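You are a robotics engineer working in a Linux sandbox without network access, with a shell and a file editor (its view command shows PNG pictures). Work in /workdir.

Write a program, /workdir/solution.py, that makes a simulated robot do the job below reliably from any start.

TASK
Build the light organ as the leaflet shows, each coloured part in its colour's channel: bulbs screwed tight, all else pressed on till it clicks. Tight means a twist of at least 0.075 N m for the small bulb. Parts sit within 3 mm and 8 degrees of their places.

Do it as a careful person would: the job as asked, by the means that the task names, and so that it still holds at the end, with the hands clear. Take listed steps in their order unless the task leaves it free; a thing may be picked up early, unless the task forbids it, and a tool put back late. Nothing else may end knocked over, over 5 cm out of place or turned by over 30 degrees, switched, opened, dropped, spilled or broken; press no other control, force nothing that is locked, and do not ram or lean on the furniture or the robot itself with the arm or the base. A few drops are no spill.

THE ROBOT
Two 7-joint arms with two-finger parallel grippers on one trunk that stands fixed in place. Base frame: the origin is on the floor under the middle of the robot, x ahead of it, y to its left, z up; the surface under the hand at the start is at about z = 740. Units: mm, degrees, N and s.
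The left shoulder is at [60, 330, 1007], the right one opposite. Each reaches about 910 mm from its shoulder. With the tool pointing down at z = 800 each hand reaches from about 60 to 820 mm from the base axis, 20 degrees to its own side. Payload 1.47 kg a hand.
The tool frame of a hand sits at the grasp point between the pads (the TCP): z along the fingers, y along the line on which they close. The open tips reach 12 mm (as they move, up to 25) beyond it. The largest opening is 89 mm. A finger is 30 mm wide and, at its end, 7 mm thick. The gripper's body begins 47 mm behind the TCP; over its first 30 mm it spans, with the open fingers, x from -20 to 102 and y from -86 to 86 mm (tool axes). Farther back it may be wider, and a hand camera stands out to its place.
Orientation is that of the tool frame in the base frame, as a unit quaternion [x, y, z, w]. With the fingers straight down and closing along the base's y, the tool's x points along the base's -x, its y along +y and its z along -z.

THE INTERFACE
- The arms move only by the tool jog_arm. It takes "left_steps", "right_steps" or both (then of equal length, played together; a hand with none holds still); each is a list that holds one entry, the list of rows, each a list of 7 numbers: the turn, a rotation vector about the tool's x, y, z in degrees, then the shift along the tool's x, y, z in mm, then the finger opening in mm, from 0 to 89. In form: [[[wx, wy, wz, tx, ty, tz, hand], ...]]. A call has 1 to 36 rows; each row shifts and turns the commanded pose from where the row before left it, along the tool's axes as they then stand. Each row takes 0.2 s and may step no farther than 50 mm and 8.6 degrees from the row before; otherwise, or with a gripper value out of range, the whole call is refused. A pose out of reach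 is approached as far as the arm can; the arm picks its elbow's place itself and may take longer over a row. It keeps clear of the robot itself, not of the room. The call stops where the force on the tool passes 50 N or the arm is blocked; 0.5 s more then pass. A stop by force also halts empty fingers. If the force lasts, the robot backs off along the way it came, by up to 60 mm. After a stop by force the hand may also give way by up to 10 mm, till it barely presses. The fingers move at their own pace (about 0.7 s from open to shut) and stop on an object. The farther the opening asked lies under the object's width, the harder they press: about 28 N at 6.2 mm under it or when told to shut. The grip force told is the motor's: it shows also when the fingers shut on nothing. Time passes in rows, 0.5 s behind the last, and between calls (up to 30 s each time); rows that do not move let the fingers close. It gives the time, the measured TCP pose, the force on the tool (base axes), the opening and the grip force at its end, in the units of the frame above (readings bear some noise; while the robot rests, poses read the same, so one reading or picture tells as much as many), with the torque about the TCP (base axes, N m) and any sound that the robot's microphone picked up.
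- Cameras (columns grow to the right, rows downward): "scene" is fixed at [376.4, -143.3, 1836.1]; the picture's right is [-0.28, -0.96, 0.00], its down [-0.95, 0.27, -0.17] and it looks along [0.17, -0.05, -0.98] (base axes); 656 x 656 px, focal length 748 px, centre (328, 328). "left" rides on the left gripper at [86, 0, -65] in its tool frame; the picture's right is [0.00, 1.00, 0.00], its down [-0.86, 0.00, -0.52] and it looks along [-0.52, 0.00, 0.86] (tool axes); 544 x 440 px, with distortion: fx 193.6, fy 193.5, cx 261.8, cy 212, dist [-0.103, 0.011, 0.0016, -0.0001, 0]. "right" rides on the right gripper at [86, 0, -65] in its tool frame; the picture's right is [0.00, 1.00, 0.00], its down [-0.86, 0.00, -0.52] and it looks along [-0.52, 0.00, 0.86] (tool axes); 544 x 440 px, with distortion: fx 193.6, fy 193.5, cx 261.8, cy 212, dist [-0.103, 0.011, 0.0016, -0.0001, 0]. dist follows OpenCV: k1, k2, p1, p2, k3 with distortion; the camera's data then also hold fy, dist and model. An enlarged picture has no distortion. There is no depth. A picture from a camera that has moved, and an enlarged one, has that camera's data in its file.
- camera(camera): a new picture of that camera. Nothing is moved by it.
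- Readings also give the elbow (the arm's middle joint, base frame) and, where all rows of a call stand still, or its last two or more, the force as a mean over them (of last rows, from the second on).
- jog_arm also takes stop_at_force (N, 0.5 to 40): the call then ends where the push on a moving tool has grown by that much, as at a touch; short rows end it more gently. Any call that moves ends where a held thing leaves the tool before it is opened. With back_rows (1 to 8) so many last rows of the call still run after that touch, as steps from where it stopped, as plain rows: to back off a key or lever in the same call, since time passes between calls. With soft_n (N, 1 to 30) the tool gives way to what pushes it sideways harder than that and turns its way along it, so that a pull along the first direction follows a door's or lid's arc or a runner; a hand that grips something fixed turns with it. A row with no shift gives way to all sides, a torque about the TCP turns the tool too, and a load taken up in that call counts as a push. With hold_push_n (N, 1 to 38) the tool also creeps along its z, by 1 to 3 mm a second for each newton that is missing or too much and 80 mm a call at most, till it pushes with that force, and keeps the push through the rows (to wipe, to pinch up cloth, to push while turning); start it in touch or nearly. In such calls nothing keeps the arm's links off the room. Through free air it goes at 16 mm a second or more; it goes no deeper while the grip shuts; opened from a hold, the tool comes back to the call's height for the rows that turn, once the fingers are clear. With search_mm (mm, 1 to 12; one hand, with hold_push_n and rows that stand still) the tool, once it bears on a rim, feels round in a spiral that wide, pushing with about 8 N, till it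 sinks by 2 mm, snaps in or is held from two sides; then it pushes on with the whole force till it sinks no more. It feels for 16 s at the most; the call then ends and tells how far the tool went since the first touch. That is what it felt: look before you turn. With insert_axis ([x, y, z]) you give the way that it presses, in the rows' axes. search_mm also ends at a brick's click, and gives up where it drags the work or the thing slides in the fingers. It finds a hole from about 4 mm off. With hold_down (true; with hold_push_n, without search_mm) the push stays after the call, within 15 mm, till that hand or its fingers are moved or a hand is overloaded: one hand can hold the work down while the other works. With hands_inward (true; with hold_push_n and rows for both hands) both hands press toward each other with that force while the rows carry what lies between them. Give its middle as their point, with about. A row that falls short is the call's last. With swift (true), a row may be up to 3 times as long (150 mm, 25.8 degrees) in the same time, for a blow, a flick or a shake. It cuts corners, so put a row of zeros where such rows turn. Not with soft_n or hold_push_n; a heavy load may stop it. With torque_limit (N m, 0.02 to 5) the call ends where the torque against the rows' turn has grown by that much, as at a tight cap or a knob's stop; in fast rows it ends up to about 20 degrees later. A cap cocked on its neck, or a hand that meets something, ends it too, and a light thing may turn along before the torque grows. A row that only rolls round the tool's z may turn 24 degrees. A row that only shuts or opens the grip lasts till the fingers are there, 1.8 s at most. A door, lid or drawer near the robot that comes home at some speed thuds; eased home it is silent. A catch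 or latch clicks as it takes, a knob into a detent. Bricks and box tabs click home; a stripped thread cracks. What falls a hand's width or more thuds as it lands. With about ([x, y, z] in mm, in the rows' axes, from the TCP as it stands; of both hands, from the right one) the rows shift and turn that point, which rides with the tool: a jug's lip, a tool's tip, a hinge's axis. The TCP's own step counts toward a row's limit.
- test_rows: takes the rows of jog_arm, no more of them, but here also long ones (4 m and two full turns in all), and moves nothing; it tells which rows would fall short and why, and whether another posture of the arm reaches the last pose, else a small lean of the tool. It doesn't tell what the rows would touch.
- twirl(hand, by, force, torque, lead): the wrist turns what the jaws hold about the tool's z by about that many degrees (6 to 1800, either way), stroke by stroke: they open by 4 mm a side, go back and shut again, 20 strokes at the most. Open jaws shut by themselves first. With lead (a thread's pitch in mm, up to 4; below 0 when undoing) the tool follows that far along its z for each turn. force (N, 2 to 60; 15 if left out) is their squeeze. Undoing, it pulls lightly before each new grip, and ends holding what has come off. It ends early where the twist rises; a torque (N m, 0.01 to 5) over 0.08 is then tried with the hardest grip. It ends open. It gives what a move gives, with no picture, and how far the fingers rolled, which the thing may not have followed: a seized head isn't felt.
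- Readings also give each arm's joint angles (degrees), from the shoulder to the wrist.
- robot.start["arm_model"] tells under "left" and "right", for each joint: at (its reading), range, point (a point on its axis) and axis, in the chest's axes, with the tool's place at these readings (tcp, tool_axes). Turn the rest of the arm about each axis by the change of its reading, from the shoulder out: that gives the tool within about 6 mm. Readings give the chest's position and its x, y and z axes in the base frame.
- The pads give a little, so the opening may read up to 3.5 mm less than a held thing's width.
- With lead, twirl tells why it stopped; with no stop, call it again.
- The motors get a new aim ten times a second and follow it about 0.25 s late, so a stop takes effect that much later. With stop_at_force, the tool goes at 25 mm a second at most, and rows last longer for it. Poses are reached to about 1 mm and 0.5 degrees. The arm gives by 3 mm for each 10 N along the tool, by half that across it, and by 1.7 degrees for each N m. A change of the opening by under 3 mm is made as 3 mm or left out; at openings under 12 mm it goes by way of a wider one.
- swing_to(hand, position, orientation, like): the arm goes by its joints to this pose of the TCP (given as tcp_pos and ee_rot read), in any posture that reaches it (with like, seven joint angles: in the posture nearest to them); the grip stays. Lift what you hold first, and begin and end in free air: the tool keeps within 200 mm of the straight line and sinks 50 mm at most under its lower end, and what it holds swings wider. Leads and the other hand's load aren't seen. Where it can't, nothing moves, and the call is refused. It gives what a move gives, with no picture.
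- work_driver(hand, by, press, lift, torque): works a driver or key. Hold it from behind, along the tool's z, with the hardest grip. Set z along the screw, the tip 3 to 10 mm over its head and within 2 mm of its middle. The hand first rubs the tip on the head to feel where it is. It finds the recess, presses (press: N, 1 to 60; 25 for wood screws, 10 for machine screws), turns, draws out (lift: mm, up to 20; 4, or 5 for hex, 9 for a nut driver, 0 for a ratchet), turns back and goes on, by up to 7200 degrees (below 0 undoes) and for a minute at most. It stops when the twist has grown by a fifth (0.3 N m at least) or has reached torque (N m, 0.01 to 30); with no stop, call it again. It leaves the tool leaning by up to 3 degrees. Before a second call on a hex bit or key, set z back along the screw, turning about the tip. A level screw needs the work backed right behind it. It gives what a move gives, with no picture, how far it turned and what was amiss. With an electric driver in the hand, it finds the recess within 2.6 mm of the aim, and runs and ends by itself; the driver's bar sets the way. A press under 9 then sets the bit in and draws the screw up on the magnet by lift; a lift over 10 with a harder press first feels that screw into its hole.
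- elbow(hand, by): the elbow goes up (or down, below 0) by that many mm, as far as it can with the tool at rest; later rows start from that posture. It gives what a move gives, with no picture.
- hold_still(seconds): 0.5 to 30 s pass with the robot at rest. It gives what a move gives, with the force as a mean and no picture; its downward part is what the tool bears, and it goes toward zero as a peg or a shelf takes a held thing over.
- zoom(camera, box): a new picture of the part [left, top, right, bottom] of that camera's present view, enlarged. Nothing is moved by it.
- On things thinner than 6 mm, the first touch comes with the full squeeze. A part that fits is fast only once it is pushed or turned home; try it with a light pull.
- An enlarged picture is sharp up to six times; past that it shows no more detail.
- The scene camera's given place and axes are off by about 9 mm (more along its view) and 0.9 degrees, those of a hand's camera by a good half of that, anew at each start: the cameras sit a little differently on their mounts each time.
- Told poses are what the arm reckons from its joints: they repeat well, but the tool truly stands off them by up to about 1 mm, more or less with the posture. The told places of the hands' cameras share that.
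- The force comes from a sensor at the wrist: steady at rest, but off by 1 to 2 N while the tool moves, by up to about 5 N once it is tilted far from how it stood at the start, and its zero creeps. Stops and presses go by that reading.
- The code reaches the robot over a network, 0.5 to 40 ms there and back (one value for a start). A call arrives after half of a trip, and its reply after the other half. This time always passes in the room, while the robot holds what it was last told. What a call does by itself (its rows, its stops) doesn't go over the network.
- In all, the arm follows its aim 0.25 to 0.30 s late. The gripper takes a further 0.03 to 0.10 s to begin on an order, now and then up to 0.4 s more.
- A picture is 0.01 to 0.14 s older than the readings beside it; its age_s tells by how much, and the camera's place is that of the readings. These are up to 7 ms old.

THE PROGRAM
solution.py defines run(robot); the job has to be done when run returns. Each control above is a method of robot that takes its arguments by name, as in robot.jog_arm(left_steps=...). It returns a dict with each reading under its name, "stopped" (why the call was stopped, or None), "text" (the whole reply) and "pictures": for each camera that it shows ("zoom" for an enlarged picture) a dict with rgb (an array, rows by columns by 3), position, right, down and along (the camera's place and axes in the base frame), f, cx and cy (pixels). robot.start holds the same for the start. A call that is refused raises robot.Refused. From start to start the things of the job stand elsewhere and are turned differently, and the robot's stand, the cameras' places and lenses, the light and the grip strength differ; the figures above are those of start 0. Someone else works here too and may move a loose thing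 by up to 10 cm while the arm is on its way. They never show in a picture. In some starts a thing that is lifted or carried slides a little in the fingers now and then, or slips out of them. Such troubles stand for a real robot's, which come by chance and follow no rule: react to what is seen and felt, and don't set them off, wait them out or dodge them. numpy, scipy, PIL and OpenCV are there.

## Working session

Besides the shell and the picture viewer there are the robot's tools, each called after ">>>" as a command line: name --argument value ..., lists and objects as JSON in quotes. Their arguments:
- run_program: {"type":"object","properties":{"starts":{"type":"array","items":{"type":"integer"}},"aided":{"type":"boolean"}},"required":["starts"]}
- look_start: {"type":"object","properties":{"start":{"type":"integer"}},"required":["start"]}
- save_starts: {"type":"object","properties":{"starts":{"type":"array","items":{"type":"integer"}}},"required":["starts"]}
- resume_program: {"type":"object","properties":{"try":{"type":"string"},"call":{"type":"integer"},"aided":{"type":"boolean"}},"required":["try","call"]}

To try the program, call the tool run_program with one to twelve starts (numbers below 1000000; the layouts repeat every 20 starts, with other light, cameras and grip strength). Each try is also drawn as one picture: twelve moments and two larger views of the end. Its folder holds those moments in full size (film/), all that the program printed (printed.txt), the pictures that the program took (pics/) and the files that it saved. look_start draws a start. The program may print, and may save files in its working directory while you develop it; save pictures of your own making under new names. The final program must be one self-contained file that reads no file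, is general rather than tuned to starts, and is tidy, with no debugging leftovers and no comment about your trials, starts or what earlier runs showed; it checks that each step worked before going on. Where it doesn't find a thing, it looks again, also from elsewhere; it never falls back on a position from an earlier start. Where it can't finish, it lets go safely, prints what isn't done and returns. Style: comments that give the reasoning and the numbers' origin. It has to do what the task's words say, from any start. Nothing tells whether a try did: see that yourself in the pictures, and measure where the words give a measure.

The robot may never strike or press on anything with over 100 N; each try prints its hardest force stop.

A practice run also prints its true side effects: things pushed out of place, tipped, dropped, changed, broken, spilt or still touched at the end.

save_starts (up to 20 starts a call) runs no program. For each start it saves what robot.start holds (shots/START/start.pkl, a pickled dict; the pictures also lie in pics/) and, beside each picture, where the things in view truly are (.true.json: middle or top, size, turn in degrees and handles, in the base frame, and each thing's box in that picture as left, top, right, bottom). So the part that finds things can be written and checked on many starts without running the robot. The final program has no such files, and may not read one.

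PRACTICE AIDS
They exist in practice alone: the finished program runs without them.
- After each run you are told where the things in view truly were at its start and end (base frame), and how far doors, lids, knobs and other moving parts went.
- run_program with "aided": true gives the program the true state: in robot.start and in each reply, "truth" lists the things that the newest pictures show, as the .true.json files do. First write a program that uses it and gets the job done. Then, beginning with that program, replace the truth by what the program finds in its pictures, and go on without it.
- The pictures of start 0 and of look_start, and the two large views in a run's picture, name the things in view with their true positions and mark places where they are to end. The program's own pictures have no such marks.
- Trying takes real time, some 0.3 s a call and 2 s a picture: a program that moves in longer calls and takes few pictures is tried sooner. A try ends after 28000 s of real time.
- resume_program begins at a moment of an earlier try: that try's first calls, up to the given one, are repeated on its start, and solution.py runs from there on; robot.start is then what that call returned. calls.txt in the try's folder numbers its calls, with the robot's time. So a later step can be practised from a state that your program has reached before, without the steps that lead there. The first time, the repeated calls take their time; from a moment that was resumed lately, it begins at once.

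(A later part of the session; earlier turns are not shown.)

```bash
cd /workdir; cat src/30_views.py src/40_board.py src/50_parts.py
```

```text
# --------------------------------------------------------------------------
# Pictures
# --------------------------------------------------------------------------

BENCH_RGB = np.array([78.0, 105.0, 126.0])  # the bench's blue, the white balance of every picture


def camera_frame(picture):
    axes = np.column_stack([picture["right"], picture["down"], picture["along"]])
    return pose(picture["position"], rot(rotvec(axes)))


def bench_colour(rgb):
    """Median colour of the pixels of the bench's hue, or None if there are few."""
    hsv = cv2.cvtColor(rgb[::3, ::3].copy(), cv2.COLOR_RGB2HSV_FULL).astype(float)
    bench = (abs(hsv[..., 0] * 360 / 256 - 204) < 12) & (abs(hsv[..., 1] - 100) < 45) & (hsv[..., 2] > 45)
    return np.median(rgb[::3, ::3][bench], axis=0) if bench.mean() > 0.15 else None


class View:
    """An enlarged picture (these have no distortion) and the place of its camera."""

    def __init__(self, picture, camera, tool=None):
        self.camera, self.tool = camera, tool
        self.told = camera_frame(picture)
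        self.f, self.middle = picture["f"], np.array([picture["cx"], picture["cy"]]) - 0.5
        self.size = np.array(picture["rgb"].shape[1::-1])
        bench = bench_colour(picture["rgb"])
        gain = camera.gain if bench is None else BENCH_RGB / bench
        self.rgb = picture["rgb"].astype(np.float32) * gain.astype(np.float32)
        self.smooth = cv2.GaussianBlur(self.rgb, (0, 0), 0.8)  # with less grain

    @property
    def frame(self):
        return self.told @ self.camera.error

    def project(self, points, frame=None):
        frame = self.frame if frame is None else frame
        v = (points - frame[:3, 3]) @ frame[:3, :3]
        return self.middle + self.f * v[..., :2] / np.maximum(v[..., 2:], 1.0)

    def on_plane(self, pixels, z):
        """Where the pixels' rays meet the level plane at that height."""
        frame, flat = self.frame, (np.asarray(pixels, float) - self.middle) / self.f
        rays = np.concatenate([flat, np.ones_like(flat[..., :1])], -1) @ frame[:3, :3].T
        return frame[:3, 3] + rays * (z - frame[2, 3]) / rays[..., 2:]

    def mm_per_pixel(self, points):
        return np.linalg.norm(points - self.frame[:3, 3], axis=-1) / self.f

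    def shows(self, pixels, margin=1):
        return ((pixels >= margin) & (pixels <= self.size - 1 - margin)).all(-1)


def sample(image, pixels):
    pixels = pixels.astype(np.float32)
    return cv2.remap(image, pixels[..., 0], pixels[..., 1], cv2.INTER_LINEAR, borderMode=cv2.BORDER_REPLICATE)


class Camera:
    """The scene camera, or the camera on an arm, with the error of its told place."""

    def __init__(self, robot, name, arm=None):
        self.robot, self.name, self.arm = robot, name, arm
        picture = robot.start["pictures"][name]
        self.lens = {key: picture[key] for key in ("f", "cx", "cy")}
        self.dist = np.array(picture.get("dist", np.zeros(5)), float)
        self.size = np.array(picture["rgb"].shape[1::-1])
        self.mount = camera_frame(picture) if arm is None else inv(arm.pose) @ camera_frame(picture)
        self.error = np.eye(4)
        bench = bench_colour(picture["rgb"])
        self.gain = np.ones(3) if bench is None else BENCH_RGB / bench

    def pixels(self, points):
        """Where the points fall in the plain, distorted picture."""
        frame = (self.mount if self.arm is None else self.arm.pose @ self.mount) @ self.error
        v = apply(inv(frame), points)
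        flat = np.clip(v[:, :2] / np.maximum(v[:, 2:], 1.0), -1.6, 1.6)
        r2 = (flat ** 2).sum(1, keepdims=True)
        return [self.lens["cx"], self.lens["cy"]] + self.lens["f"] * flat * (1 + r2 * (self.dist[0] + r2 * self.dist[1]))

    def look(self, centre, radius):
        """An enlarged picture of the ball of that radius round the centre."""
        spokes = np.vstack([np.eye(3), -np.eye(3), box_corners([2 / np.sqrt(3)] * 3)])
        pixels = self.pixels(np.asarray(centre) + radius * spokes)
        half = np.maximum((pixels.max(0) - pixels.min(0)).max() / 2, self.size[0] / 12)  # sharp up to six times
        half = np.minimum(half, self.size / 2)
        middle = np.clip((pixels.max(0) + pixels.min(0)) / 2, half, self.size - half)
        return self.zoom([*(middle - half), *(middle + half)])

    def zoom(self, box):
        reply = self.robot.zoom(camera=self.name, box=[float(b) for b in box])
        picture = reply["pictures"]["zoom"]
        # The camera's place is told with more digits than the tool's.
        tool = None if self.arm is None else camera_frame(picture) @ inv(self.mount)
        return View(picture, self, tool)


class Grid:
    """A level raster over the bench: rows run along x and columns along y."""

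    def __init__(self, low, high, step):
        self.low, self.step = np.array(low, float), step
        self.shape = tuple(np.ceil((np.array(high) - self.low) / step).astype(int))

    def cells(self, points):
        """(column, row) of points, as OpenCV takes them."""
        return ((np.asarray(points)[..., :2] - self.low) / self.step)[..., ::-1]

    def place(self, cell):
        return self.low + np.asarray(cell, float)[..., ::-1] * self.step

    def cover(self, points, margin=0):
        """The cells under the convex hull of the points, grown by the margin."""
        image = np.zeros(self.shape, np.uint8)
        hull = cv2.convexHull(np.round(self.cells(points)).astype(np.int32))
        cv2.fillConvexPoly(image, hull, 1)
        if margin:
            cv2.polylines(image, [hull], True, 1, int(2 * margin / self.step))
        return image.astype(bool)

    def lookup(self, image, points):
        column, row = np.moveaxis(np.round(self.cells(points)).astype(int), -1, 0)
        return image[np.clip(row, 0, self.shape[0] - 1), np.clip(column, 0, self.shape[1] - 1)]

    def warp(self, view, image, z):
        """An image of the view's size, laid flat on the plane at z."""
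        cells = np.array([[0, 0], [1, 0], [0, 1]])
        a, b, c = apply(inv(view.frame), np.column_stack([self.place(cells), np.full(3, z)]))
        lens = np.array([[view.f, 0, view.middle[0]], [0, view.f, view.middle[1]], [0, 0, 1]])
        return cv2.warpPerspective(image, lens @ np.column_stack([b - a, c - a, a]), self.shape[::-1],
                                   flags=cv2.INTER_LINEAR | cv2.WARP_INVERSE_MAP)

    def mosaic(self, views, z):
        """The views laid flat on the plane at z, and which view each cell is from (-1: none)."""
        rgb = np.zeros(self.shape + (3,), np.float32) + BENCH_RGB.astype(np.float32)
        best, source = np.zeros(self.shape, np.float32), np.full(self.shape, -1)
        for k, view in enumerate(views):
            u, v = (np.minimum(np.arange(n), np.arange(n)[::-1]).astype(np.float32) for n in view.size)
            inside = self.warp(view, np.minimum.outer(v, u) - 1, z)  # pixels from the picture's border
            better = inside > best
            blur = max(0.3, 0.4 * self.step / view.mm_per_pixel(view.on_plane(view.size / 2, z)))
            np.copyto(rgb, self.warp(view, cv2.GaussianBlur(view.rgb, (0, 0), blur), z), where=better[..., None])
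            best[better], source[better] = inside[better], k
        return rgb, source


# --------------------------------------------------------------------------
# The light organ's base. Its frame lies in the middle of the board's top,
# with x from the red to the blue channel and y towards the lamp sockets.
# All of its measures are taken from enlarged pictures.
# --------------------------------------------------------------------------

COLOURS = ("red", "yellow", "blue")
PITCH = 72.0  # from channel to channel
BOARD_TOP = 22.0  # over the bench
BOARD_SIZE = (224.0, 164.0)
LINE_X, LINE_Y, LINE_WIDTH = 32.84, 74.9, 2.4  # the printed outline of a channel
BAND_Y, BAND_WIDTH = -72.9, 7.4  # the broad band with the channel's name


def outline_marks():
    """Points on the printed outlines: place, normal, width of the line, channel."""
    marks = []
    for k in range(3):
        x = (k - 1) * PITCH
        marks += [(x + side * LINE_X, y, 0, 1, 0, 0, LINE_WIDTH, k) for side in (-1, 1) for y in range(-64, 70, 4)]
        marks += [(x + u, LINE_Y, 0, 0, 1, 0, LINE_WIDTH, k) for u in range(-28, 29, 3)]
        marks += [(x + side * u, BAND_Y, 0, 0, 1, 0, BAND_WIDTH, k) for side in (-1, 1) for u in (19, 22, 25, 28)]
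    marks = np.array(marks, float)
    return marks[:, :3], marks[:, 3:6], marks[:, 6], marks[:, 7].astype(int)


MARKS, MARK_NORMALS, MARK_WIDTHS, MARK_CHANNELS = outline_marks()


def inks(rgb):
    """How red, yellow and blue each pixel is; glare adds white and leaves these alone."""
    r, g, b = np.moveaxis(rgb, -1, 0)
    return np.stack([r - 1.5 * g + 0.5 * b, np.minimum(r, g) - b, b - 1.5 * g + 0.5 * r], -1)


def board_pose(x):
    return pose(x[:3], rot(x[3] * EZ))


def spot_board(views, low, high):
    """Rough pose of the base, by matching its three outlines at every turn."""
    grid = Grid(np.array(low) - 140, np.array(high) + 140, 2.5)
    ink = np.clip(inks(grid.mosaic(views, TABLE + BOARD_TOP)[0]), 0, 60)
    ink = np.clip(ink - cv2.medianBlur(ink, 5), 0, None)  # thin lines only, not the coloured parts
    ink = cv2.GaussianBlur(ink, (0, 0), 1.0)
    stamp_grid, best = Grid((-140, -140), (141, 141), grid.step), (0.0, None)
    for yaw in range(0, 360, 3):
        stamp = np.zeros(stamp_grid.shape + (3,), np.float32)
        column, row = np.round(stamp_grid.cells(MARKS @ rot(yaw * EZ).T)).astype(int).T
        stamp[row, column, MARK_CHANNELS] = 1.0 / len(MARKS)
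        _, score, _, corner = cv2.minMaxLoc(cv2.matchTemplate(ink, stamp, cv2.TM_CCORR))
        if score > best[0]:
            best = (score, board_pose([*(grid.place(corner) + 140), TABLE + BOARD_TOP, yaw]))
    return best[1]


def trace_outlines(view, board, reach, frame=None):
    """Finds each mark's line within reach of where it is expected. Gives the
    marks that were found, their pixels, and the lines' normals in mm per pixel."""
    step = max(0.2, reach / 25)
    across = np.arange(-reach - 6, reach + 6.01, step)
    pixels = view.project(apply(board, MARKS[:, None] + across[:, None] * MARK_NORMALS[:, None]), frame)
    profile = sample(inks(view.rgb), pixels)[np.arange(len(MARKS)), :, MARK_CHANNELS]
    slope = np.gradient(cv2.GaussianBlur(profile, (0, 1), 0.5 / step), axis=1) / step
    found, offsets = [], []
    for i in np.flatnonzero(view.shows(pixels[:, abs(across) < 5]).all(1)):
        half = int(round(MARK_WIDTHS[i] / 2 / step))
        rise, fall = np.roll(slope[i], half), -np.roll(slope[i], -half)
        score = np.sqrt(np.clip(rise, 0, None) * np.clip(fall, 0, None)) * (abs(across) <= reach)
        j = score.argmax()
        if score[j] > 7 and score[j - 1] > 0 and score[j + 1] > 0:
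            found.append(i)
            offsets.append(across[j] + step * peak_offset(*score[j - 1:j + 2]))
    found = np.array(found, int)
    points = MARKS[found] + np.array(offsets)[:, None] * MARK_NORMALS[found]
    pixels = view.project(apply(board, points), frame)
    along = view.project(apply(board, points + np.cross(MARK_NORMALS[found], EZ)), frame) - pixels
    normals = along[:, ::-1] * [1, -1] / np.linalg.norm(along, axis=1, keepdims=True)
    return found, pixels, normals * view.mm_per_pixel(apply(board, points))[:, None]


def peak_offset(before, at, after):
    """The top of the parabola through three samples, counted from the middle one."""
    return 0.5 * (before - after) / np.minimum(before - 2 * at + after, -1e-9)


def outline_errors(view, board, trace, frame=None):
    found, pixels, normals = trace
    return ((view.project(apply(board, MARKS[found]), frame) - pixels) * normals).sum(1)


def robust(errors, scale):
    """Errors reshaped so that least squares gives far-off ones little weight."""
    return np.sign(errors) * np.sqrt(np.log1p((errors / scale) ** 2))


def fit_board(view, board, reaches=(6.0, 2.5, 1.2)):
    """The base's pose from one view, and the share of its marks that agree with it."""
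    x = np.r_[board[:3, 3], heading(board[:3, 0])]
    height, share = x[2], 0.0
    for reach in reaches:
        trace = trace_outlines(view, board_pose(x), reach)
        if len(trace[0]) < 25:
            return board, 0.0
        x = least_squares(lambda x: np.r_[robust(outline_errors(view, board_pose(x), trace), reach / 6),
                                          (x[2] - height) / 1.0], x).x
        in_view = view.shows(view.project(apply(board_pose(x), MARKS)), 10).sum()
        share = (abs(outline_errors(view, board_pose(x), trace)) < 0.4).sum() / max(in_view, 40)
    return board_pose(x), share


def fit_camera(view, board, reaches=(8.0, 3.0, 1.2)):
    """The error of the camera's place that makes one view agree with the base's pose."""
    spread = np.array([6, 6, 9, 0.6, 0.6, 0.6])  # as told for the scene camera
    x = np.r_[view.camera.error[:3, 3], rotvec(view.camera.error[:3, :3])]
    for reach in reaches:
        trace = trace_outlines(view, board, reach, view.told @ nudge(x))
        x = least_squares(lambda x: np.r_[robust(outline_errors(view, board, trace, view.told @ nudge(x)), reach / 8),
                                          x / spread], x).x
    return nudge(x), trace


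def calibrate(views, boards):
    """Finds the errors of the hand cameras' places and the base's true pose from
    views of the base from all sides. boards holds the base as each view shows it.

    Every view may also be off by the arm's own reckoning (up to 1 mm), so each
    gets a small pose of its own in the fit."""
    cameras = list({view.camera.name: view.camera for view in views}.values())
    traces = [trace_outlines(view, board, 2.5) for view, board in zip(views, boards)]
    owner = [cameras.index(view.camera) for view in views]
    first = 4 + 6 * len(cameras)
    spread = np.r_[[1e3, 1e3, 1.5, 1e3], np.tile([4, 4, 4, 0.5, 0.5, 0.5], len(cameras)),
                   np.tile([0.35, 0.35, 0.35, 0.06, 0.06, 0.06], len(views))]
    prior = np.zeros(len(spread))
    prior[:4] = *boards[0][:2, 3], TABLE + BOARD_TOP, heading(boards[0][:3, 0])

    def frame(x, k):
        return views[k].told @ nudge(x[4 + 6 * owner[k]:]) @ nudge(x[first + 6 * k:])

    def errors(x, scale):
        return np.concatenate([robust(outline_errors(view, board_pose(x), trace, frame(x, k)), scale)
                               for k, (view, trace) in enumerate(zip(views, traces))] + [(x - prior) / spread])

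    x = prior
    for scale in (5.0, 0.6, 0.2):
        x = least_squares(errors, x, args=(scale,), x_scale=np.minimum(spread, 2), max_nfev=15).x
        if scale < 1:
            traces = [trace_outlines(view, board_pose(x), 1.2, frame(x, k)) for k, view in enumerate(views)]
    for k, camera in enumerate(cameras):
        camera.error = nudge(x[4 + 6 * k:])
    return board_pose(x)


# --------------------------------------------------------------------------
# The loose parts. Each has its frame in its middle, turned as the board's
# frame is once it is fitted. Their measures are taken from enlarged pictures.
# --------------------------------------------------------------------------

def revolved(profile, sides=24):
    """Points of a body of revolution about z, from its (z, radius) profile."""
    return np.array([r * level(a) + z * EZ for z, r in profile for a in np.arange(sides) * 360 / sides])


class Kind:
    """A kind of part: convex pieces with their tones (None for the channel's
    colour), the ways it can rest (a turn and the height of its middle), and the
    least and most area that its first piece covers in a picture of the bench."""

    def __init__(self, name, pieces, rests, area, symmetry=360):
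        self.name, self.pieces, self.rests, self.area, self.symmetry = name, pieces, rests, area, symmetry
        self.points = np.vstack([points for points, _ in pieces])
        self.size = np.ptp(self.points, axis=0)
        self.radius = np.linalg.norm(self.points, axis=1).max()


UPRIGHT, LYING, ON_END = np.eye(3), rot(90 * EX), rot(90 * EY)
FUSE = Kind("fuse", [(revolved([(a, 5.1), (b, 5.1)]) @ ON_END, name)
                     for a, b, name in ((-10, 10, "white"), (10, 19, "grey"), (-19, -10, "grey"))],
            [(UPRIGHT, 5.1)], (70, 520), 180)
RELAY = Kind("relay", [(box_corners((19, 15.5, 20)), "green")],
             [(LYING, 7.75), (UPRIGHT, 10), (ON_END, 9.5)], (150, 1000), 180)
CAP = Kind("fader cap", [(box_corners((14, 20, 15)), None)],
           [(UPRIGHT, 7.5), (ON_END, 7), (LYING, 10)], (90, 800), 180)
BULB = Kind("bulb", [(revolved([(27, 3), (26.3, 6), (22.5, 11.3), (16, 13), (6, 13), (1, 12.5), (-8, 6.8)]), "grey"),
                     (revolved([(-8, 6.5), (-24, 6.5), (-26, 3)]), "grey")], [(LYING, 13)], (350, 1600))
CARD = Kind("filter card", [(box_corners((44, 12, 10), (0, 0, 16)), None),
                            (box_corners((44, 1.6, 32), (0, 0, -5)), "green")], [(rot(84 * EX), 4.9)], (150, 1400))
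DOME = Kind("dome", [(revolved([(-33.5, 25), (19.2, 25), (26.5, 23.3), (32.2, 17), (33.5, 8)], 32), None)],
            [(LYING, 25), (UPRIGHT, 33.5)], (1000, 6000))


class Part:
    """A part with its pose, and the share of its outline that the pictures bore out."""

    def __init__(self, kind, colour, place, score=0.0):
        self.kind, self.colour, self.pose, self.score = kind, colour, place, score
        self.top_known = kind not in (RELAY, CAP)  # the outline of a box does not tell its top

    def __str__(self):
        return f"{self.colour} {self.kind.name}" if self.colour else self.kind.name

    @property
    def centre(self):
        return self.pose[:3, 3]

    @property
    def points(self):
        return apply(self.pose, self.kind.points)

    def at(self, place, score=0.0):
        part = Part(self.kind, self.colour, place, score)
        part.top_known = self.top_known
        return part


def ramp(x, low, high):
    return np.clip((x - low) / (high - low), 0, 1)


def tone(rgb, name):
    """How surely (0 to 1) each pixel is of that tone. The limits lie between the
    parts' colours, in glare or shade, and those of the bench, its tape and the racks."""
    r, g, b = np.moveaxis(rgb / (rgb.mean(-1, keepdims=True) + 10), -1, 0)
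    if name == "red":
        return ramp(r - 1.5 * g + 0.5 * b, 0.15, 0.45)
    if name == "yellow":
        return ramp(np.minimum(r, g) - b, 0.25, 0.6)
    if name == "blue":
        return ramp(b - 1.5 * g + 0.5 * r, 0.12, 0.28) * ramp(b - r, 0.0, 0.2)
    if name == "green":
        return ramp(g - np.maximum(r, b), 0.0, 0.12)
    grey = ramp(r - b, -0.3, -0.12) * ramp(r - b, 0.18, 0.13) * ramp(abs(g - (r + b) / 2), 0.14, 0.07)
    return grey if name == "grey" else grey * ramp(rgb.mean(-1), 70, 120)


def outline(view, points, spacing):
    """Points along the outline of a convex piece: places, pixels and outward normals."""
    pixels = view.project(points)
    ring = cv2.convexHull(pixels.astype(np.float32), returnPoints=False)[:, 0]
    ring = np.r_[ring, ring[0]]
    edges = np.diff(pixels[ring], axis=0)
    ends = np.r_[0, np.cumsum(np.linalg.norm(edges, axis=1))]
    count = max(12, int(ends[-1] * view.mm_per_pixel(points[0]) / spacing))
    at = np.interp((np.arange(count) + 0.5) * ends[-1] / count, ends, np.arange(len(ring)))
    k, share = at.astype(int), (at % 1)[:, None]
    places = points[ring[k]] * (1 - share) + points[ring[k + 1]] * share
    normals = edges[k, ::-1] * [1, -1] / np.linalg.norm(edges[k], axis=1, keepdims=True)
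    return places, view.project(places), normals


def inside(pixels, others, margin):
    """Which pixels lie in the convex hull of the others, grown by the margin."""
    hull = cv2.convexHull(others.astype(np.float32))[:, 0]
    edges = np.roll(hull, -1, 0) - hull
    normals = edges[:, ::-1] * [1, -1] / np.linalg.norm(edges, axis=1, keepdims=True)
    return (pixels @ normals.T - (hull * normals).sum(1)).max(1) < margin


def edge_offsets(view, part, reach, hidden=None):
    """Looks across the part's outline for the edges of its tones. For each point
    in sight: its place, the direction across the outline, how far out the edge
    is, and how clear it is."""
    found, frame = [], view.frame
    scale = view.mm_per_pixel(part.centre)
    step = max(reach / 8, 0.7 * scale)
    across = np.arange(-12, 13) * step
    pieces = [(apply(part.pose, points), name or part.colour) for points, name in part.kind.pieces]
    for k, (points, name) in enumerate(pieces):
        places, pixels, normals = outline(view, points, max(1.0, reach / 2))
        keep = view.shows(pixels, 3)
        for j, (other, other_name) in enumerate(pieces):
            if j < k or (j > k and other_name == name):
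                keep &= ~inside(pixels, view.project(other), 1.0 / scale)
        if hidden is not None:
            keep &= ~hidden(view, places)
        if not keep.any():
            continue
        places, pixels, normals = places[keep], pixels[keep], normals[keep]
        profile = tone(sample(view.smooth, pixels[:, None] + across[:, None] / scale * normals[:, None]), name)
        fall = cv2.filter2D(profile, -1, np.array([[0.2, 0.35, 0.45, 0, -0.45, -0.35, -0.2]]))
        j = 3 + (fall * np.exp(-0.3 * (across / reach) ** 2) * (abs(across) <= reach + step))[:, 3:-3].argmax(1)
        near = [fall[np.arange(len(j)), j + i] for i in (-1, 0, 1)]
        offset = across[j] + step * np.clip(peak_offset(*near), -1, 1)
        depth = -((pixels - view.middle) * normals).sum(1, keepdims=True) / view.f
        found.append(np.column_stack([places, np.hstack([normals, depth]) @ frame[:3, :3].T, offset, near[1]]))
    return np.vstack(found) if found else np.zeros((0, 8))


RESTING = (50, 50, 0.02, 0.02, 0.02, 50)  # a part on the bench may only slide and turn about z


def fit_part(views, part, reaches, spread=RESTING, axes=UPRIGHT, hidden=None):
    """The part moved till its outline lies on the edges in the views. spread says
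    how far it may be off along and about the axes. Blur makes a part look a
    little larger, so the outline may grow as well."""
    x, start = np.zeros(7), part.pose
    prior = np.diag(1 / np.r_[spread, 0.25] ** 2)
    for reach in reaches:
        edges = np.vstack([edge_offsets(view, part, reach, hidden) for view in views])
        if len(edges) < 10:
            return part.at(part.pose)
        lever = np.radians(np.cross(edges[:, :3] - part.centre, edges[:, 3:6]))
        jac = np.column_stack([edges[:, 3:6] @ axes, lever @ axes, np.ones(len(edges))])
        offsets, step = edges[:, 6] - x[6], np.zeros(7)
        for scale in (reach, reach / 2, reach / 4, reach / 6):
            weight = ramp(edges[:, 7], 0.15, 0.6) / (1 + ((offsets - jac @ step) / scale) ** 2) / 0.5 ** 2
            step = np.linalg.solve(jac.T * weight @ jac + prior, jac.T * weight @ offsets - prior @ x)
        x += step
        agree = np.exp(-((offsets - jac @ step) / 0.8) ** 2) * ramp(edges[:, 7], 0.15, 0.5)
        part = part.at(pose(start[:3, 3] + axes @ x[:3], rot(axes @ x[3:6]) @ start[:3, :3]), agree.mean())
    return part


def find_at(view, kind, colour, pixel):
    """The best fit, over all ways of resting and all turns, of a part whose first
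    piece is seen round that pixel."""
    fits, piece = [], kind.pieces[0][0]
    for rest, height in kind.rests:
        for yaw in range(0, kind.symmetry, 30):
            turn = rot(yaw * EZ) @ rest
            offset = turn @ (piece.min(0) + piece.max(0)) / 2
            guess = Part(kind, colour, pose(view.on_plane(pixel, TABLE + height + offset[2]) - offset, turn))
            fits.append(fit_part([view], guess, (kind.radius / 3, kind.radius / 5)))
    fits.sort(key=lambda part: -part.score)
    return max((fit_part([view], part, (4, 3, 2, 1.5)) for part in fits[:4]), key=lambda part: part.score)


def face_marks(view, part):
    """For each face of a box that the view shows well: its normal, and how much
    lighter than the rest its lightest tenth is. Only the top has white print."""
    marks, steps = [], np.linspace(-0.38, 0.38, 40)
    for k in range(3):
        normal, u, v = (np.roll(part.pose[:3, :3] * part.kind.size, -k, axis=1)).T
        for side in (-1, 1):
            middle = part.centre + side * normal / 2
            pixels = view.project(middle + steps[:, None, None] * u + steps[:, None] * v)
            if angle_between(side * normal, view.frame[:3, 3] - middle) < 74 and view.shows(pixels).all():
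                rgb = sample(view.smooth, pixels)
                low, high = np.percentile(rgb.min(-1), [40, 96])
                marks.append((unit(side * normal), (high - low) / (rgb.mean() + 15)))
    return marks


def with_top(view, part, top):
    """The box relabelled so that its top faces that way."""
    fits = []
    for axis in part.pose[:3, :3].T:
        if abs(axis @ top) < 0.5:
            turn = np.column_stack([axis, np.cross(top, axis), top])
            height = abs(turn[2]) @ part.kind.size / 2
            place = view.on_plane(view.project(part.centre), TABLE + height)
            fits.append(fit_part([view], part.at(pose(place, turn)), (4, 3, 2, 1.5)))
    best = max(fits, key=lambda fit: fit.score)
    best.top_known = True
    return best
```

```bash
cd /workdir; cat src/60_bench.py src/70_grips.py; ls runs; ls runs/011_start0 | head -20; wc runs/011*/log.txt
```

```text
# --------------------------------------------------------------------------
# What lies where on the bench
# --------------------------------------------------------------------------

BENCH = Grid((180, -880), (1040, 330), 1.0)  # all that either arm can reach
RACK_HEIGHT = 26.0  # the tallest rack; also taken for anything unknown


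def disc(diameter):
    return cv2.getStructuringElement(cv2.MORPH_ELLIPSE, (diameter, diameter))


def opened(mask, diameter):
    return cv2.morphologyEx(mask.astype(np.uint8), cv2.MORPH_OPEN, disc(diameter)).astype(bool)


def closed(mask, diameter):
    return cv2.morphologyEx(mask.astype(np.uint8), cv2.MORPH_CLOSE, disc(diameter)).astype(bool)


def blobs(mask):
    """The area and the middle cell of each connected patch."""
    _, _, stats, middles = cv2.connectedComponentsWithStats(mask.astype(np.uint8))
    return zip(stats[1:, cv2.CC_STAT_AREA], middles[1:])


def large_white(rgb):
    """The cells that show the leaflet or an arm: white patches far larger than a bulb."""
    mask = np.zeros(rgb.shape[:2], np.uint8)
    white = opened(tone(rgb, "grey") > 0.5, 7).astype(np.uint8)
    for contour in cv2.findContours(white, cv2.RETR_EXTERNAL, cv2.CHAIN_APPROX_SIMPLE)[0]:
        if cv2.contourArea(contour) > 4000:
            cv2.drawContours(mask, [contour], -1, 1, -1)
    return mask.astype(bool)


def shadow(grid, view, points, z, margin=0):
    """The cells that a convex thing covers in a view laid flat on the plane at z."""
    return grid.cover(view.on_plane(view.project(points), z), margin)


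def find_parts(views, grid, solids, wanted):
    """The parts on the bench that the views show, best first. solids are convex
    things known to stand there; wanted lists pairs of a kind and a colour."""
    z = TABLE + 10
    rgb, source = grid.mosaic(views, z)
    taken = np.zeros(grid.shape, bool)
    for k, view in enumerate(views):
        for points in solids:
            taken |= shadow(grid, view, points, z) & (source == k)
    rgb[taken] = BENCH_RGB
    rgb[large_white(rgb)] = BENCH_RGB
    masks, fits = {}, []
    for kind, colour in wanted:
        name = kind.pieces[0][1] or colour
        name = "white" if name == "grey" else name
        if name not in masks:  # closing bridges a cap's stripe, opening drops the tape's edges
            masks[name] = opened(closed(opened(tone(rgb, name) > 0.4, 3), 4), 5)
        for area, cell in blobs(masks[name]):
            if kind.area[0] < area * grid.step ** 2 < kind.area[1]:
                point = np.r_[grid.place(cell), z]
                view = views[grid.lookup(source, point)]
                fits.append(find_at(view, kind, colour, view.project(point)))
    parts = []  # a small model may fit a piece of a large part, so size counts too
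    for part in sorted(fits, key=lambda part: -part.score ** 2 * part.kind.radius):
        if part.score > 0.35 and not any(overlap(part, other) for other in parts):
            parts.append(part)
    return sorted(parts, key=lambda part: -part.score)


def overlap(a, b):
    """Whether the middle of one of the parts lies within the other's footprint."""
    return any(inside(p.centre[None, :2], q.points[:, :2], 0)[0] for p, q in ((a, b), (b, a)))


def fixtures(views, solids):
    """Heights over the bench of all that the views show besides the solids: the
    racks, the leaflet and the neighbour's things."""
    standing = np.ones(BENCH.shape, bool)
    for z in (TABLE + 12, TABLE):  # what stands upright covers its footprint on both planes
        rgb, source = BENCH.mosaic(views, z)
        warmth = (rgb[..., 0] - rgb[..., 2]) / (rgb.mean(-1) + 10)  # bench -0.42, tape 0.2, wood 0.5
        tape = (abs(warmth - 0.2) < 0.06) & (rgb.mean(-1) > 110)
        standing &= (warmth > -0.2) & ~tape | (tone(rgb, "green") + tone(rgb, "blue") > 0.5)
        for points in solids:
            standing &= ~shadow(BENCH, views[0], points, z, 3)
    heights = closed(opened(standing, 5), 9) * np.float32(RACK_HEIGHT)
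    # The leaflet stands at the far side and rises at 60 degrees from its lower edge.
    leaflet = closed(large_white(rgb * standing[..., None] + BENCH_RGB.astype(np.float32) * ~standing[..., None]), 15)
    leaflet[:int(700 - BENCH.low[0])] = False
    slope = np.cumsum(np.maximum.accumulate(leaflet, axis=0), axis=0) * np.float32(2.0)
    return np.maximum(heights, np.minimum(slope, 400))


# --------------------------------------------------------------------------
# Grips
# --------------------------------------------------------------------------

def gripper_boxes(gap):
    """The gripper as boxes in the tool frame: from its description and from pictures of it."""
    tip, half = tip_reach(gap), gap / 2
    boxes = [((-20, -52, -77), (37, 52, -47)), ((20, -20, -85), (102, 20, -47)), ((-60, -52, -250), (40, 52, -77))]
    for inner, outer, top, end in ((half, half + 7, tip - 12, tip), (half, half + 13, tip - 55, tip - 12),
                                   (half, 55 + 0.35 * gap, -77, tip - 55)):
        boxes += [((-FINGER_HALF, inner, top), (FINGER_HALF, outer, end)),
                  ((-FINGER_HALF, -outer, top), (FINGER_HALF, -inner, end))]
    return np.array(boxes, float)


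def gripper_points(gap):
    """Points on the gripper's surface, closest together at the fingertips."""
    points = []
    for low, high in gripper_boxes(gap):
        spacing = 3.5 if high[2] > -30 else 10.0
        axes = [np.linspace(a, b, int((b - a) / spacing) + 2) for a, b in zip(low, high)]
        cloud = np.stack(np.meshgrid(*axes), -1).reshape(-1, 3)
        points.append(cloud[((cloud == low) | (cloud == high)).any(1)])
    return np.vstack(points)


def behind_fingers(tool, gap):
    """A test for places that lie in front of or behind the fingers in a view."""
    boxes, into = gripper_boxes(gap)[3:] + np.array([[-1.0], [1.0]]), inv(tool)

    def hidden(view, places):
        eye, ends = apply(into, view.frame[:3, 3]), apply(into, places)
        rays = ends - eye + 1e-9
        bounds = (boxes[:, :, None] - eye) / rays
        enter, leave = bounds.min(1).max(-1), bounds.max(1).min(-1)
        return ((enter < leave) & (leave > 0)).any(0)

    return hidden


def clash(tool, gap, heights):
    """How many mm deep the gripper would reach into things, at the worst place."""
    points = apply(tool, gripper_points(gap))
    tops = BENCH.lookup(heights, points)
    return max(0.0, np.where(tops > 0, TABLE + tops + 2 - points[:, 2], TABLE - points[:, 2]).max())


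def extent(part, direction):
    along = (part.points - part.centre) @ direction
    return along.min(), along.max()


class Grip:
    """A tool pose at a part, the width between the pads there, and the opening to come in with."""

    def __init__(self, tool, width, play=5.0):
        self.tool, self.width, self.opening = tool, width, min(WIDE, width + 2 * play)


def grip_from_above(point, yaw, pitch, width, tips, play=5.0):
    """A grip whose pads have the point in their middle, with their lowest
    corners so many mm over the bench."""
    turn, lean = tool_turn(yaw, pitch), np.radians(max(abs(pitch), 0.1))
    side = -1.0 if pitch >= 0 else 1.0  # of the corner that is lowest
    height = max(point[2] - TABLE - tips, 1.0)
    near = -height * np.tan(lean)  # the pad's ends at the point's height, from that corner
    far = min(height / np.tan(lean), near + 2 * FINGER_HALF / np.cos(lean))
    corner = np.r_[point[:2], TABLE + tips] + side * level(yaw) * (near + far) / 2
    return Grip(pose(corner - turn @ [side * FINGER_HALF, 0, tip_reach(width)], turn), width, play)


def plain_grips(part, pitches):
    """Grips round the middle of a part, across either of its level axes."""
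    axes = [unit(axis * [1, 1, 0]) for axis in part.pose[:3, :3].T if abs(axis[2]) < 0.7]
    tips = max(1.5, part.centre[2] - TABLE - 12)
    for pitch in pitches:
        for axis in axes:
            across = np.cross(EZ, axis)
            low, high = extent(part, across)
            for yaw in (heading(axis), heading(-axis)):
                yield grip_from_above(part.centre + across * (low + high) / 2, yaw, pitch, high - low, tips)


# How far down from a part's top the right hand's tips reach. A fuse is held by
# its ends, just over its axis, since fingers at its sides would land on the clips.
DEPTHS = {FUSE: 4.6, RELAY: 9.5, CAP: 8.5, BULB: 27.0, CARD: 12.0, DOME: 30.0}

# The left hand's grip on a lying part: where the middle of the fingers is along
# the part's axis, and how high their tips are over the bench. Fingers that
# cross need 2 mm between them; a card or a dome is wide enough for both pairs.
LOW_GRIPS = {RELAY: (-16.5, 1.5), CAP: (-16.0, 1.5), BULB: (-24.5, 4.0), CARD: (6.0, 1.5), DOME: (-8.0, 13.0)}


def top_grips(part):
    """The right hand's grips on a part that stands as it is to be fitted."""
    sides = [(1, 0)] if part.kind is FUSE else [(0, 1), (1, 0)]
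    tips = part.points[:, 2].max() - TABLE - DEPTHS[part.kind]
    return [grip_from_above(part.centre, heading(sign * part.pose[:3, along]), 0, part.kind.size[across], tips)
            for along, across in sides for sign in (1, -1)]


def low_grips(part):
    """The left hand's grip on a lying part. It leaves the top end free, and has
    the camera on the side of the foot, out of the right hand's way."""
    top, (middle, tips) = part.pose[:3, 2], LOW_GRIPS[part.kind]
    width = 13.0 if part.kind is BULB else np.ptp(extent(part, unit(np.cross(EZ, top))))
    return [grip_from_above(part.centre + middle * top, heading(-top), 0, width, tips)]


002_start0
003_start0
004_start2
005_start2
006_start0
006_start14
006_start3
007_start0
007_start1
007_start12
007_start13
007_start18
007_start2
007_start3
007_start4
007_start5
007_start6
007_start7
007_start9
008_start0
009_start0
010_start0
011_start0
011_start2
011_start3
calls.txt
film
film.png
log.txt
n000.jpg
n001.jpg
n002.jpg
n003.jpg
n004.jpg
n005.jpg
n006.jpg
n007.jpg
n008.jpg
n009.jpg
n010.jpg
n011.jpg
n012.jpg
n013.jpg
n014.jpg
n015.jpg
  228  1625  9007 runs/011_start0/log.txt
  245  1755  9660 runs/011_start2/log.txt
  221  1727  9428 runs/011_start3/log.txt
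  694  5107 28095 total
```

```bash
cd /workdir; cat runs/011_start0/log.txt
```

```text
fuse 0 t=45.6 call=34
  board 0.72 [-1.1  0.1  0.1] 0.04
  load right by right 0.27 [ 1.2 -0.   1.2] [-0.1  0.   0.2]
   over [0.25 0.16] 20.2 t=71.9
   touch [0.15 0.51] 18.0 t=73.2
   search [-1.98 -1.17] 13.7 t=81.4
  press 5.1 15 
  press 4.5 28 
  press 2.1 40 snap
  pressed 2.1 snap
fuse 1 t=94.5 call=58
  board 0.65 [-0.4  2.2  0.2] -0.14
  load right by right 0.46 [ 1.3 -0.   1.4] [ 0.  0. -0.]
   over [-0.07  0.  ] 20.6 t=116.6
   touch [ 0.58 -0.62] 18.9 t=117.8
   search [5.89 4.35] 13.9 t=134.8
  press 2.3 15 
  press 1.0 28 
  press -0.2 40 
  pressed -0.9 
  NO SNAP
fuse 2 t=151.2 call=83
  fetch right 10 clash 0.0
  board 0.55 [ 0.9 -2.9 -0.1] -0.07
  load right by right 0.64 [0.6 0.  0.4] [-0.  0.  0.]
   over [-0.44  0.4 ] 20.7 t=197.9
   touch [-0.69  0.27] 18.3 t=199.1
   search [-0.11  0.59] 12.4 t=205.9
  press 3.7 15 
  press 2.1 28 snap
  press 2.1 40 snap
  pressed 2.1 snap
relay 0 t=216.7 call=118
  marks [([0.1, 1.0, 0.0], 0.11), ([0.0, -0.0, 1.0], 0.11), ([-1.0, 0.1, 0.0], 0.07)]
  marks [([-0.1, -1.0, -0.0], 0.12), ([0.0, -0.0, 1.0], 0.17), ([1.0, -0.1, -0.0], 1.03)]
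  load left by right 0.0 [ 0. -0.  0.] [-0.  0. -0.]
  load right by left 1.0 [ 0.6  0.  -0.6] [0.  0.9 0. ]
  load right by right 0.94 [ 0.2 -0.   0.3] [-0.  0.  0.]
  board 0.4 [-0.4  0.8 -0.1] -0.06
  load right by right 0.95 [ 0.1 -0.1  0.2] [-0.  0.  0.]
   over [ 0.15 -0.01] 19.2 t=274.9
   touch [-0.93  0.21] 10.6 t=276.5
   push 10  [-0.96  0.13] 10.6 t=278.0
   push 18  [-0.88  0.2 ] 10.6 t=280.1
  press 1.4 15 
  press 1.4 28 
  press 1.3 40 
  pressed 0.1 snap
relay 1 t=296.9 call=162
  marks [([0.9, 0.4, -0.0], 0.35), ([0.0, -0.0, 1.0], 0.05), ([-0.4, 0.9, 0.0], 1.16)]
  load left by right 0.0 [-0. -0.  0.] [ 0. -0. -0.]
  load right by left 0.0 [0. 0. 0.] [-0.  0. -0.]
  load right by right 0.96 [ 0.3 -0.   0.5] [-0.  0.  0.]
  board 0.54 [-0.1 -0.2 -0.2] -0.04
  load right by right 0.94 [ 0.2 -0.   0.2] [-0.  0.  0.]
   over [-0.43  0.21] 18.6 t=344.6
   touch [-0.61 -0.05] 12.0 t=346.3
   push 10  [-0.8  -0.31] 10.2 t=348.1
   push 18  [-1.11 -0.31] 10.1 t=350.1
  press 1.4 15 
  press 1.4 28 
  press 1.4 40 
  pressed 0.4 snap
relay 2 t=366.5 call=203
  fetch left 20 clash 0.0
  marks [([0.2, 1.0, -0.0], 0.13), ([-0.0, 0.0, 1.0], 0.12), ([-1.0, 0.2, -0.0], 0.08)]
  marks [([-0.2, -1.0, 0.0], 0.09), ([-0.0, 0.0, 1.0], 0.08), ([1.0, -0.2, 0.0], 1.1)]
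  load left by right 0.97 [-1.4 -0.1 -0.1] [0.  0.9 0. ]
  load right by left 1.0 [ 0.3 -0.   0.7] [-0.   0.3  0. ]
  load right by right 0.94 [ 0.3 -0.1  0.5] [ 0.   0.  -0.1]
  board 0.67 [ 0.2 -0.3  0.1] 0.06
  load right by right 0.96 [ 0.1 -0.1  0.3] [-0.  0.  0.]
   over [-0.18  0.56] 19.4 t=449.5
   touch [-1.35 -0.05] 10.9 t=451.4
   push 10  [-1.32 -0.03] 10.9 t=453.0
   push 18  [-1.3   0.06] 10.9 t=454.8
  press 1.3 15 
  press 1.3 28 
  press 0.3 40 snap
  pressed 0.3 snap
fader cap 0 t=468.0 call=258
  marks [([-0.0, 1.0, 0.0], 0.06), ([-1.0, -0.0, -0.0], 0.07), ([-0.0, -0.0, 1.0], 0.39)]
  fetch right 20 clash 0.0
  board 0.62 [-0.2  0.2 -0.4] -0.0
  load right by right 0.9 [ 0.8 -0.   1.2] [-0.1  0.   0.1]
   over [-0.15 -0.13] 29.4 t=507.3
   touch [-0.66 -0.08] 19.3 t=509.4
   push 10  [-0.82  0.08] 19.3 t=511.0
   push 18  [-1.13  0.07] 19.3 t=512.8
  press 1.4 15 
  press 1.4 28 
  press 0.3 40 snap
  pressed 0.3 snap
fader cap 1 t=526.1 call=293
  marks [([-0.9, 0.3, -0.0], 0.05), ([-0.3, -0.9, -0.0], 0.09), ([-0.0, 0.0, 1.0], 0.27)]
  marks [([0.9, -0.3, 0.0], 0.08), ([0.3, 0.9, 0.0], 0.07), ([-0.0, 0.0, 1.0], 0.63)]
  board 0.73 [ 0.1 -0.2 -0.1] -0.03
  load right by right 0.53 [ 0.7 -0.   0.8] [ 0.  0. -0.]
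   over [-0.07  0.23] 29.9 t=554.4
   touch [-0.07 -0.09] 18.9 t=556.5
   push 10  [-0.41 -0.19] 18.9 t=558.0
   push 18  [-0.41 -0.19] 18.9 t=559.8
  press 1.4 15 
  press 1.4 28 
  press 0.6 40 snap
  pressed 0.6 snap
fader cap 2 t=573.0 call=322
  marks [([-1.0, 0.1, -0.0], 0.06), ([-0.1, -1.0, -0.0], 0.08), ([-0.0, -0.0, 1.0], 0.46)]
  board 0.96 [ 0.1 -0.2  0. ] 0.01
  load right by right 0.93 [0.8 0.  1.2] [ 0.  0. -0.]
   over [-0.23 -0.84] 29.4 t=596.9
   touch [-0.31 -0.4 ] 19.1 t=599.0
   push 10  [-1.04 -0.38] 19.0 t=600.3
   push 18  [-1.05 -0.41] 18.9 t=602.2
  press 1.5 15 
  press 1.5 28 
  press 0.3 40 snap
  pressed 0.3 snap
bulb 0 t=615.2 call=349
  fetch right 0 clash 0.0
  load left by right 0.99 [-0.7 -0.1  0.3] [-0.  -0.4  0. ]
  load right by left 0.72 [0.1 0.  2.3] [-0.  -0.7 -0. ]
  load right by right 0.42 [ 0.3 -0.5  0.1] [0.7 1.5 0. ]
  board 0.55 [-0.1  1.  -0.1] -0.03
  load right by right 0.5 [-0.2 -0.  -0.3] [-0.3  1.1  0. ]
   over [-0.16  0.38] 49.2 t=681.7
   touch [-1.06 -0.13] 43.5 t=683.5
  twirl 38.1 929.0 the twist at the wrist rose to the torque asked for 
bulb 1 t=755.6 call=390
  fetch right 20 clash 0.0
  SETBACK the left arm fell short by 4 mm: None t=783.0 call=402
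bulb 1 t=799.9 call=420
  fetch right 0 clash 0.0
  load left by right 0.99 [-1.8 -0.1  0.2] [-0.   0.6  0. ]
  load right by left 0.66 [0.  0.  3.1] [-0.  -0.8 -0. ]
  load right by right 0.45 [ 0.3 -0.5  0.2] [0.8 1.6 0. ]
  board 0.57 [-1.  -0.3  0.2] -0.0
  load right by right 0.45 [-0.1  0.  -0.2] [-0.1  1.2  0. ]
   over [0.22 0.27] 49.6 t=872.8
   touch [-1.44  0.38] 42.1 t=874.6
  twirl 35.5 969.0 the twist at the wrist rose to the torque asked for 
bulb 2 t=949.1 call=461
  load left by right 0.98 [-3.6 -0.3 -0. ] [-0.   0.3  0. ]
  load right by left 0.66 [-1.4  0.   4. ] [-0.   0.1 -0. ]
  load right by right 0.43 [ 0.5 -0.4  0.3] [0.6 1.3 0. ]
  board 0.57 [ 0.  -0.7  0. ] -0.42
  load right by right 0.36 [ 0.1 -0.1 -0.2] [-0.1  1.   0. ]
   over [0.04 0.22] 49.1 t=994.6
   touch [-1.16  0.54] 36.0 t=997.0
  twirl 30.5 876.0 the twist at the wrist rose to the torque asked for 
filter card 0 t=1069.0 call=491
  fetch right 0 clash 0.0
  SETBACK the left arm fell short by 4 mm: None t=1093.2 call=503
filter card 0 t=1109.3 call=521
  load left by right 1.0 [0.4 0.  0.4] [0.1 0.4 0. ]
  load right by left 0.89 [ 0.1  0.  -0.3] [ 0.  -0.3  0. ]
  load right by right 0.85 [ 0.3 -0.3  0. ] [ 0.  -0.9 -0.4]
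  board 0.34 [-0.8 -0.3 -0.2] 0.02
  load right by right 0.86 [ 0.1 -0.   0. ] [-0.   0.2 -0.1]
   over [0.81 0.16] 37.2 t=1152.8
   touch [-0.66 -0.24] 29.2 t=1154.6
   push 10  [-0.82 -0.09] 27.9 t=1156.3
   push 18 snap [-0.94 -0.25] 22.9 t=1158.8
filter card 1 t=1162.6 call=552
  fetch right 0 clash 0.0
  load left by right 0.91 [-0.5 -0.1  0.6] [ 0.  -0.2 -0. ]
  load right by left 0.88 [-0.3  0.   0.9] [ 0.1 -0.   0.1]
  load right by right 0.89 [ 0.5 -0.2  0.5] [ 0.1 -0.8 -0.6]
  board 0.53 [-0.1 -0.1 -0.1] 0.01
  load right by right 0.86 [-0.   0.   0.3] [-0.2  0.2 -0.1]
   over [-0.08 -0.42] 37.0 t=1224.0
   touch [-1.05 -0.02] 31.0 t=1225.7
   push 10  [-1.23 -0.01] 30.3 t=1227.2
   push 18  [-0.96 -0.12] 26.7 t=1229.5
  press 4.4 15 
  press 4.3 28 
  press 0.2 40 snap
  pressed 0.2 snap
filter card 2 t=1242.7 call=600
  fetch right 0 clash 0.0
  load left by right 0.99 [1.7 0.1 0.3] [-0.1  1.9 -0. ]
  load right by left 0.89 [ 2.1  0.  -1. ] [-0.   0.1 -0. ]
  load right by right 0.84 [ 0.5 -0.2  0.2] [-0.6 -1.  -0.2]
  board 0.7 [ 0.2 -0.2  0.3] -0.01
  load right by right 0.89 [ 0.1 -0.1 -0. ] [-0.3 -0.2 -0. ]
   over [0.21 0.01] 36.0 t=1300.5
   touch [-0.05  0.19] 31.7 t=1302.0
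   search [-0.46 -0.43] 23.8 t=1311.2
dome 0 t=1314.2 call=641
  fetch right 0 clash 0.0
  SETBACK the left arm fell short by 3 mm: None t=1339.5 call=653
dome 0 t=1357.0 call=671
  load left by right 0.73 [-2.2 -0.8  0.4] [ 0.  -0.5 -0.2]
  load right by left 0.95 [-0.2  0.   2.4] [-0.1  0.3  0. ]
  load right by right 0.71 [ 0.2 -0.6 -0. ] [ 1.2  1.  -0.2]
  board 0.39 [-0.7 -0.1 -0. ] -0.01
  load right by right 0.76 [0.1 0.1 0.1] [-0.3  0.3  0. ]
   over [-0.02 -0.17] 41.1 t=1401.5
   touch [-0.98 -0.34] 36.1 t=1403.2
   search [-1.34 -0.76] 32.3 t=1407.6
dome 1 t=1410.6 call=701
  fetch right 0 clash 0.0
  load left by right 0.35 [-3.1 -0.8 -0.4] [-0.  -0.8  0.1]
  load right by left 0.9 [-1.7  0.  -0.5] [-0.1  0.5  0. ]
  load right by right 0.26 [ 0.1 -0.   0.3] [0.1 0.4 0. ]
  board 0.42 [-0.4  0.3 -0.1] -0.05
  load right by right 0.51 [ 0.4 -0.3  0.4] [ 0.4  0.4 -0.1]
   over [-0.47  0.72] 40.6 t=1473.1
   touch [-0.77 -0.04] 33.2 t=1475.0
   push 10  [-1.39 -0.01] 33.2 t=1476.6
   push 18  [-1.12 -0.03] 33.3 t=1478.7
  press 1.5 15 
  press 1.4 28 
  press 0.2 40 snap
  pressed 0.2 snap
dome 2 t=1492.3 call=749
  fetch right 20 clash 0.0
  SETBACK the left arm fell short by 3 mm: None t=1521.0 call=763
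dome 2 t=1538.3 call=781
  load left by right 0.81 [-1.7 -0.4  0.1] [ 0.  -0.1 -0.1]
  load right by left 0.96 [0.3 0.  1. ] [-0.2  0.1  0.1]
  load right by right 0.78 [ 0.5 -0.4  0.4] [ 1.2  1.1 -0.1]
  board 0.36 [-0.8 -0.2  0.2] -0.0
  load right by right 0.62 [ 0.  -0.1 -0.1] [-0.6  0.8  0. ]
   over [0.8  0.02] 41.3 t=1583.2
   touch [-0.35  0.08] 36.8 t=1584.8
   search [-2.33 -0.26] 32.8 t=1602.4
   push 10 snap [-0.98  0.34] 30.8 t=1603.9
```

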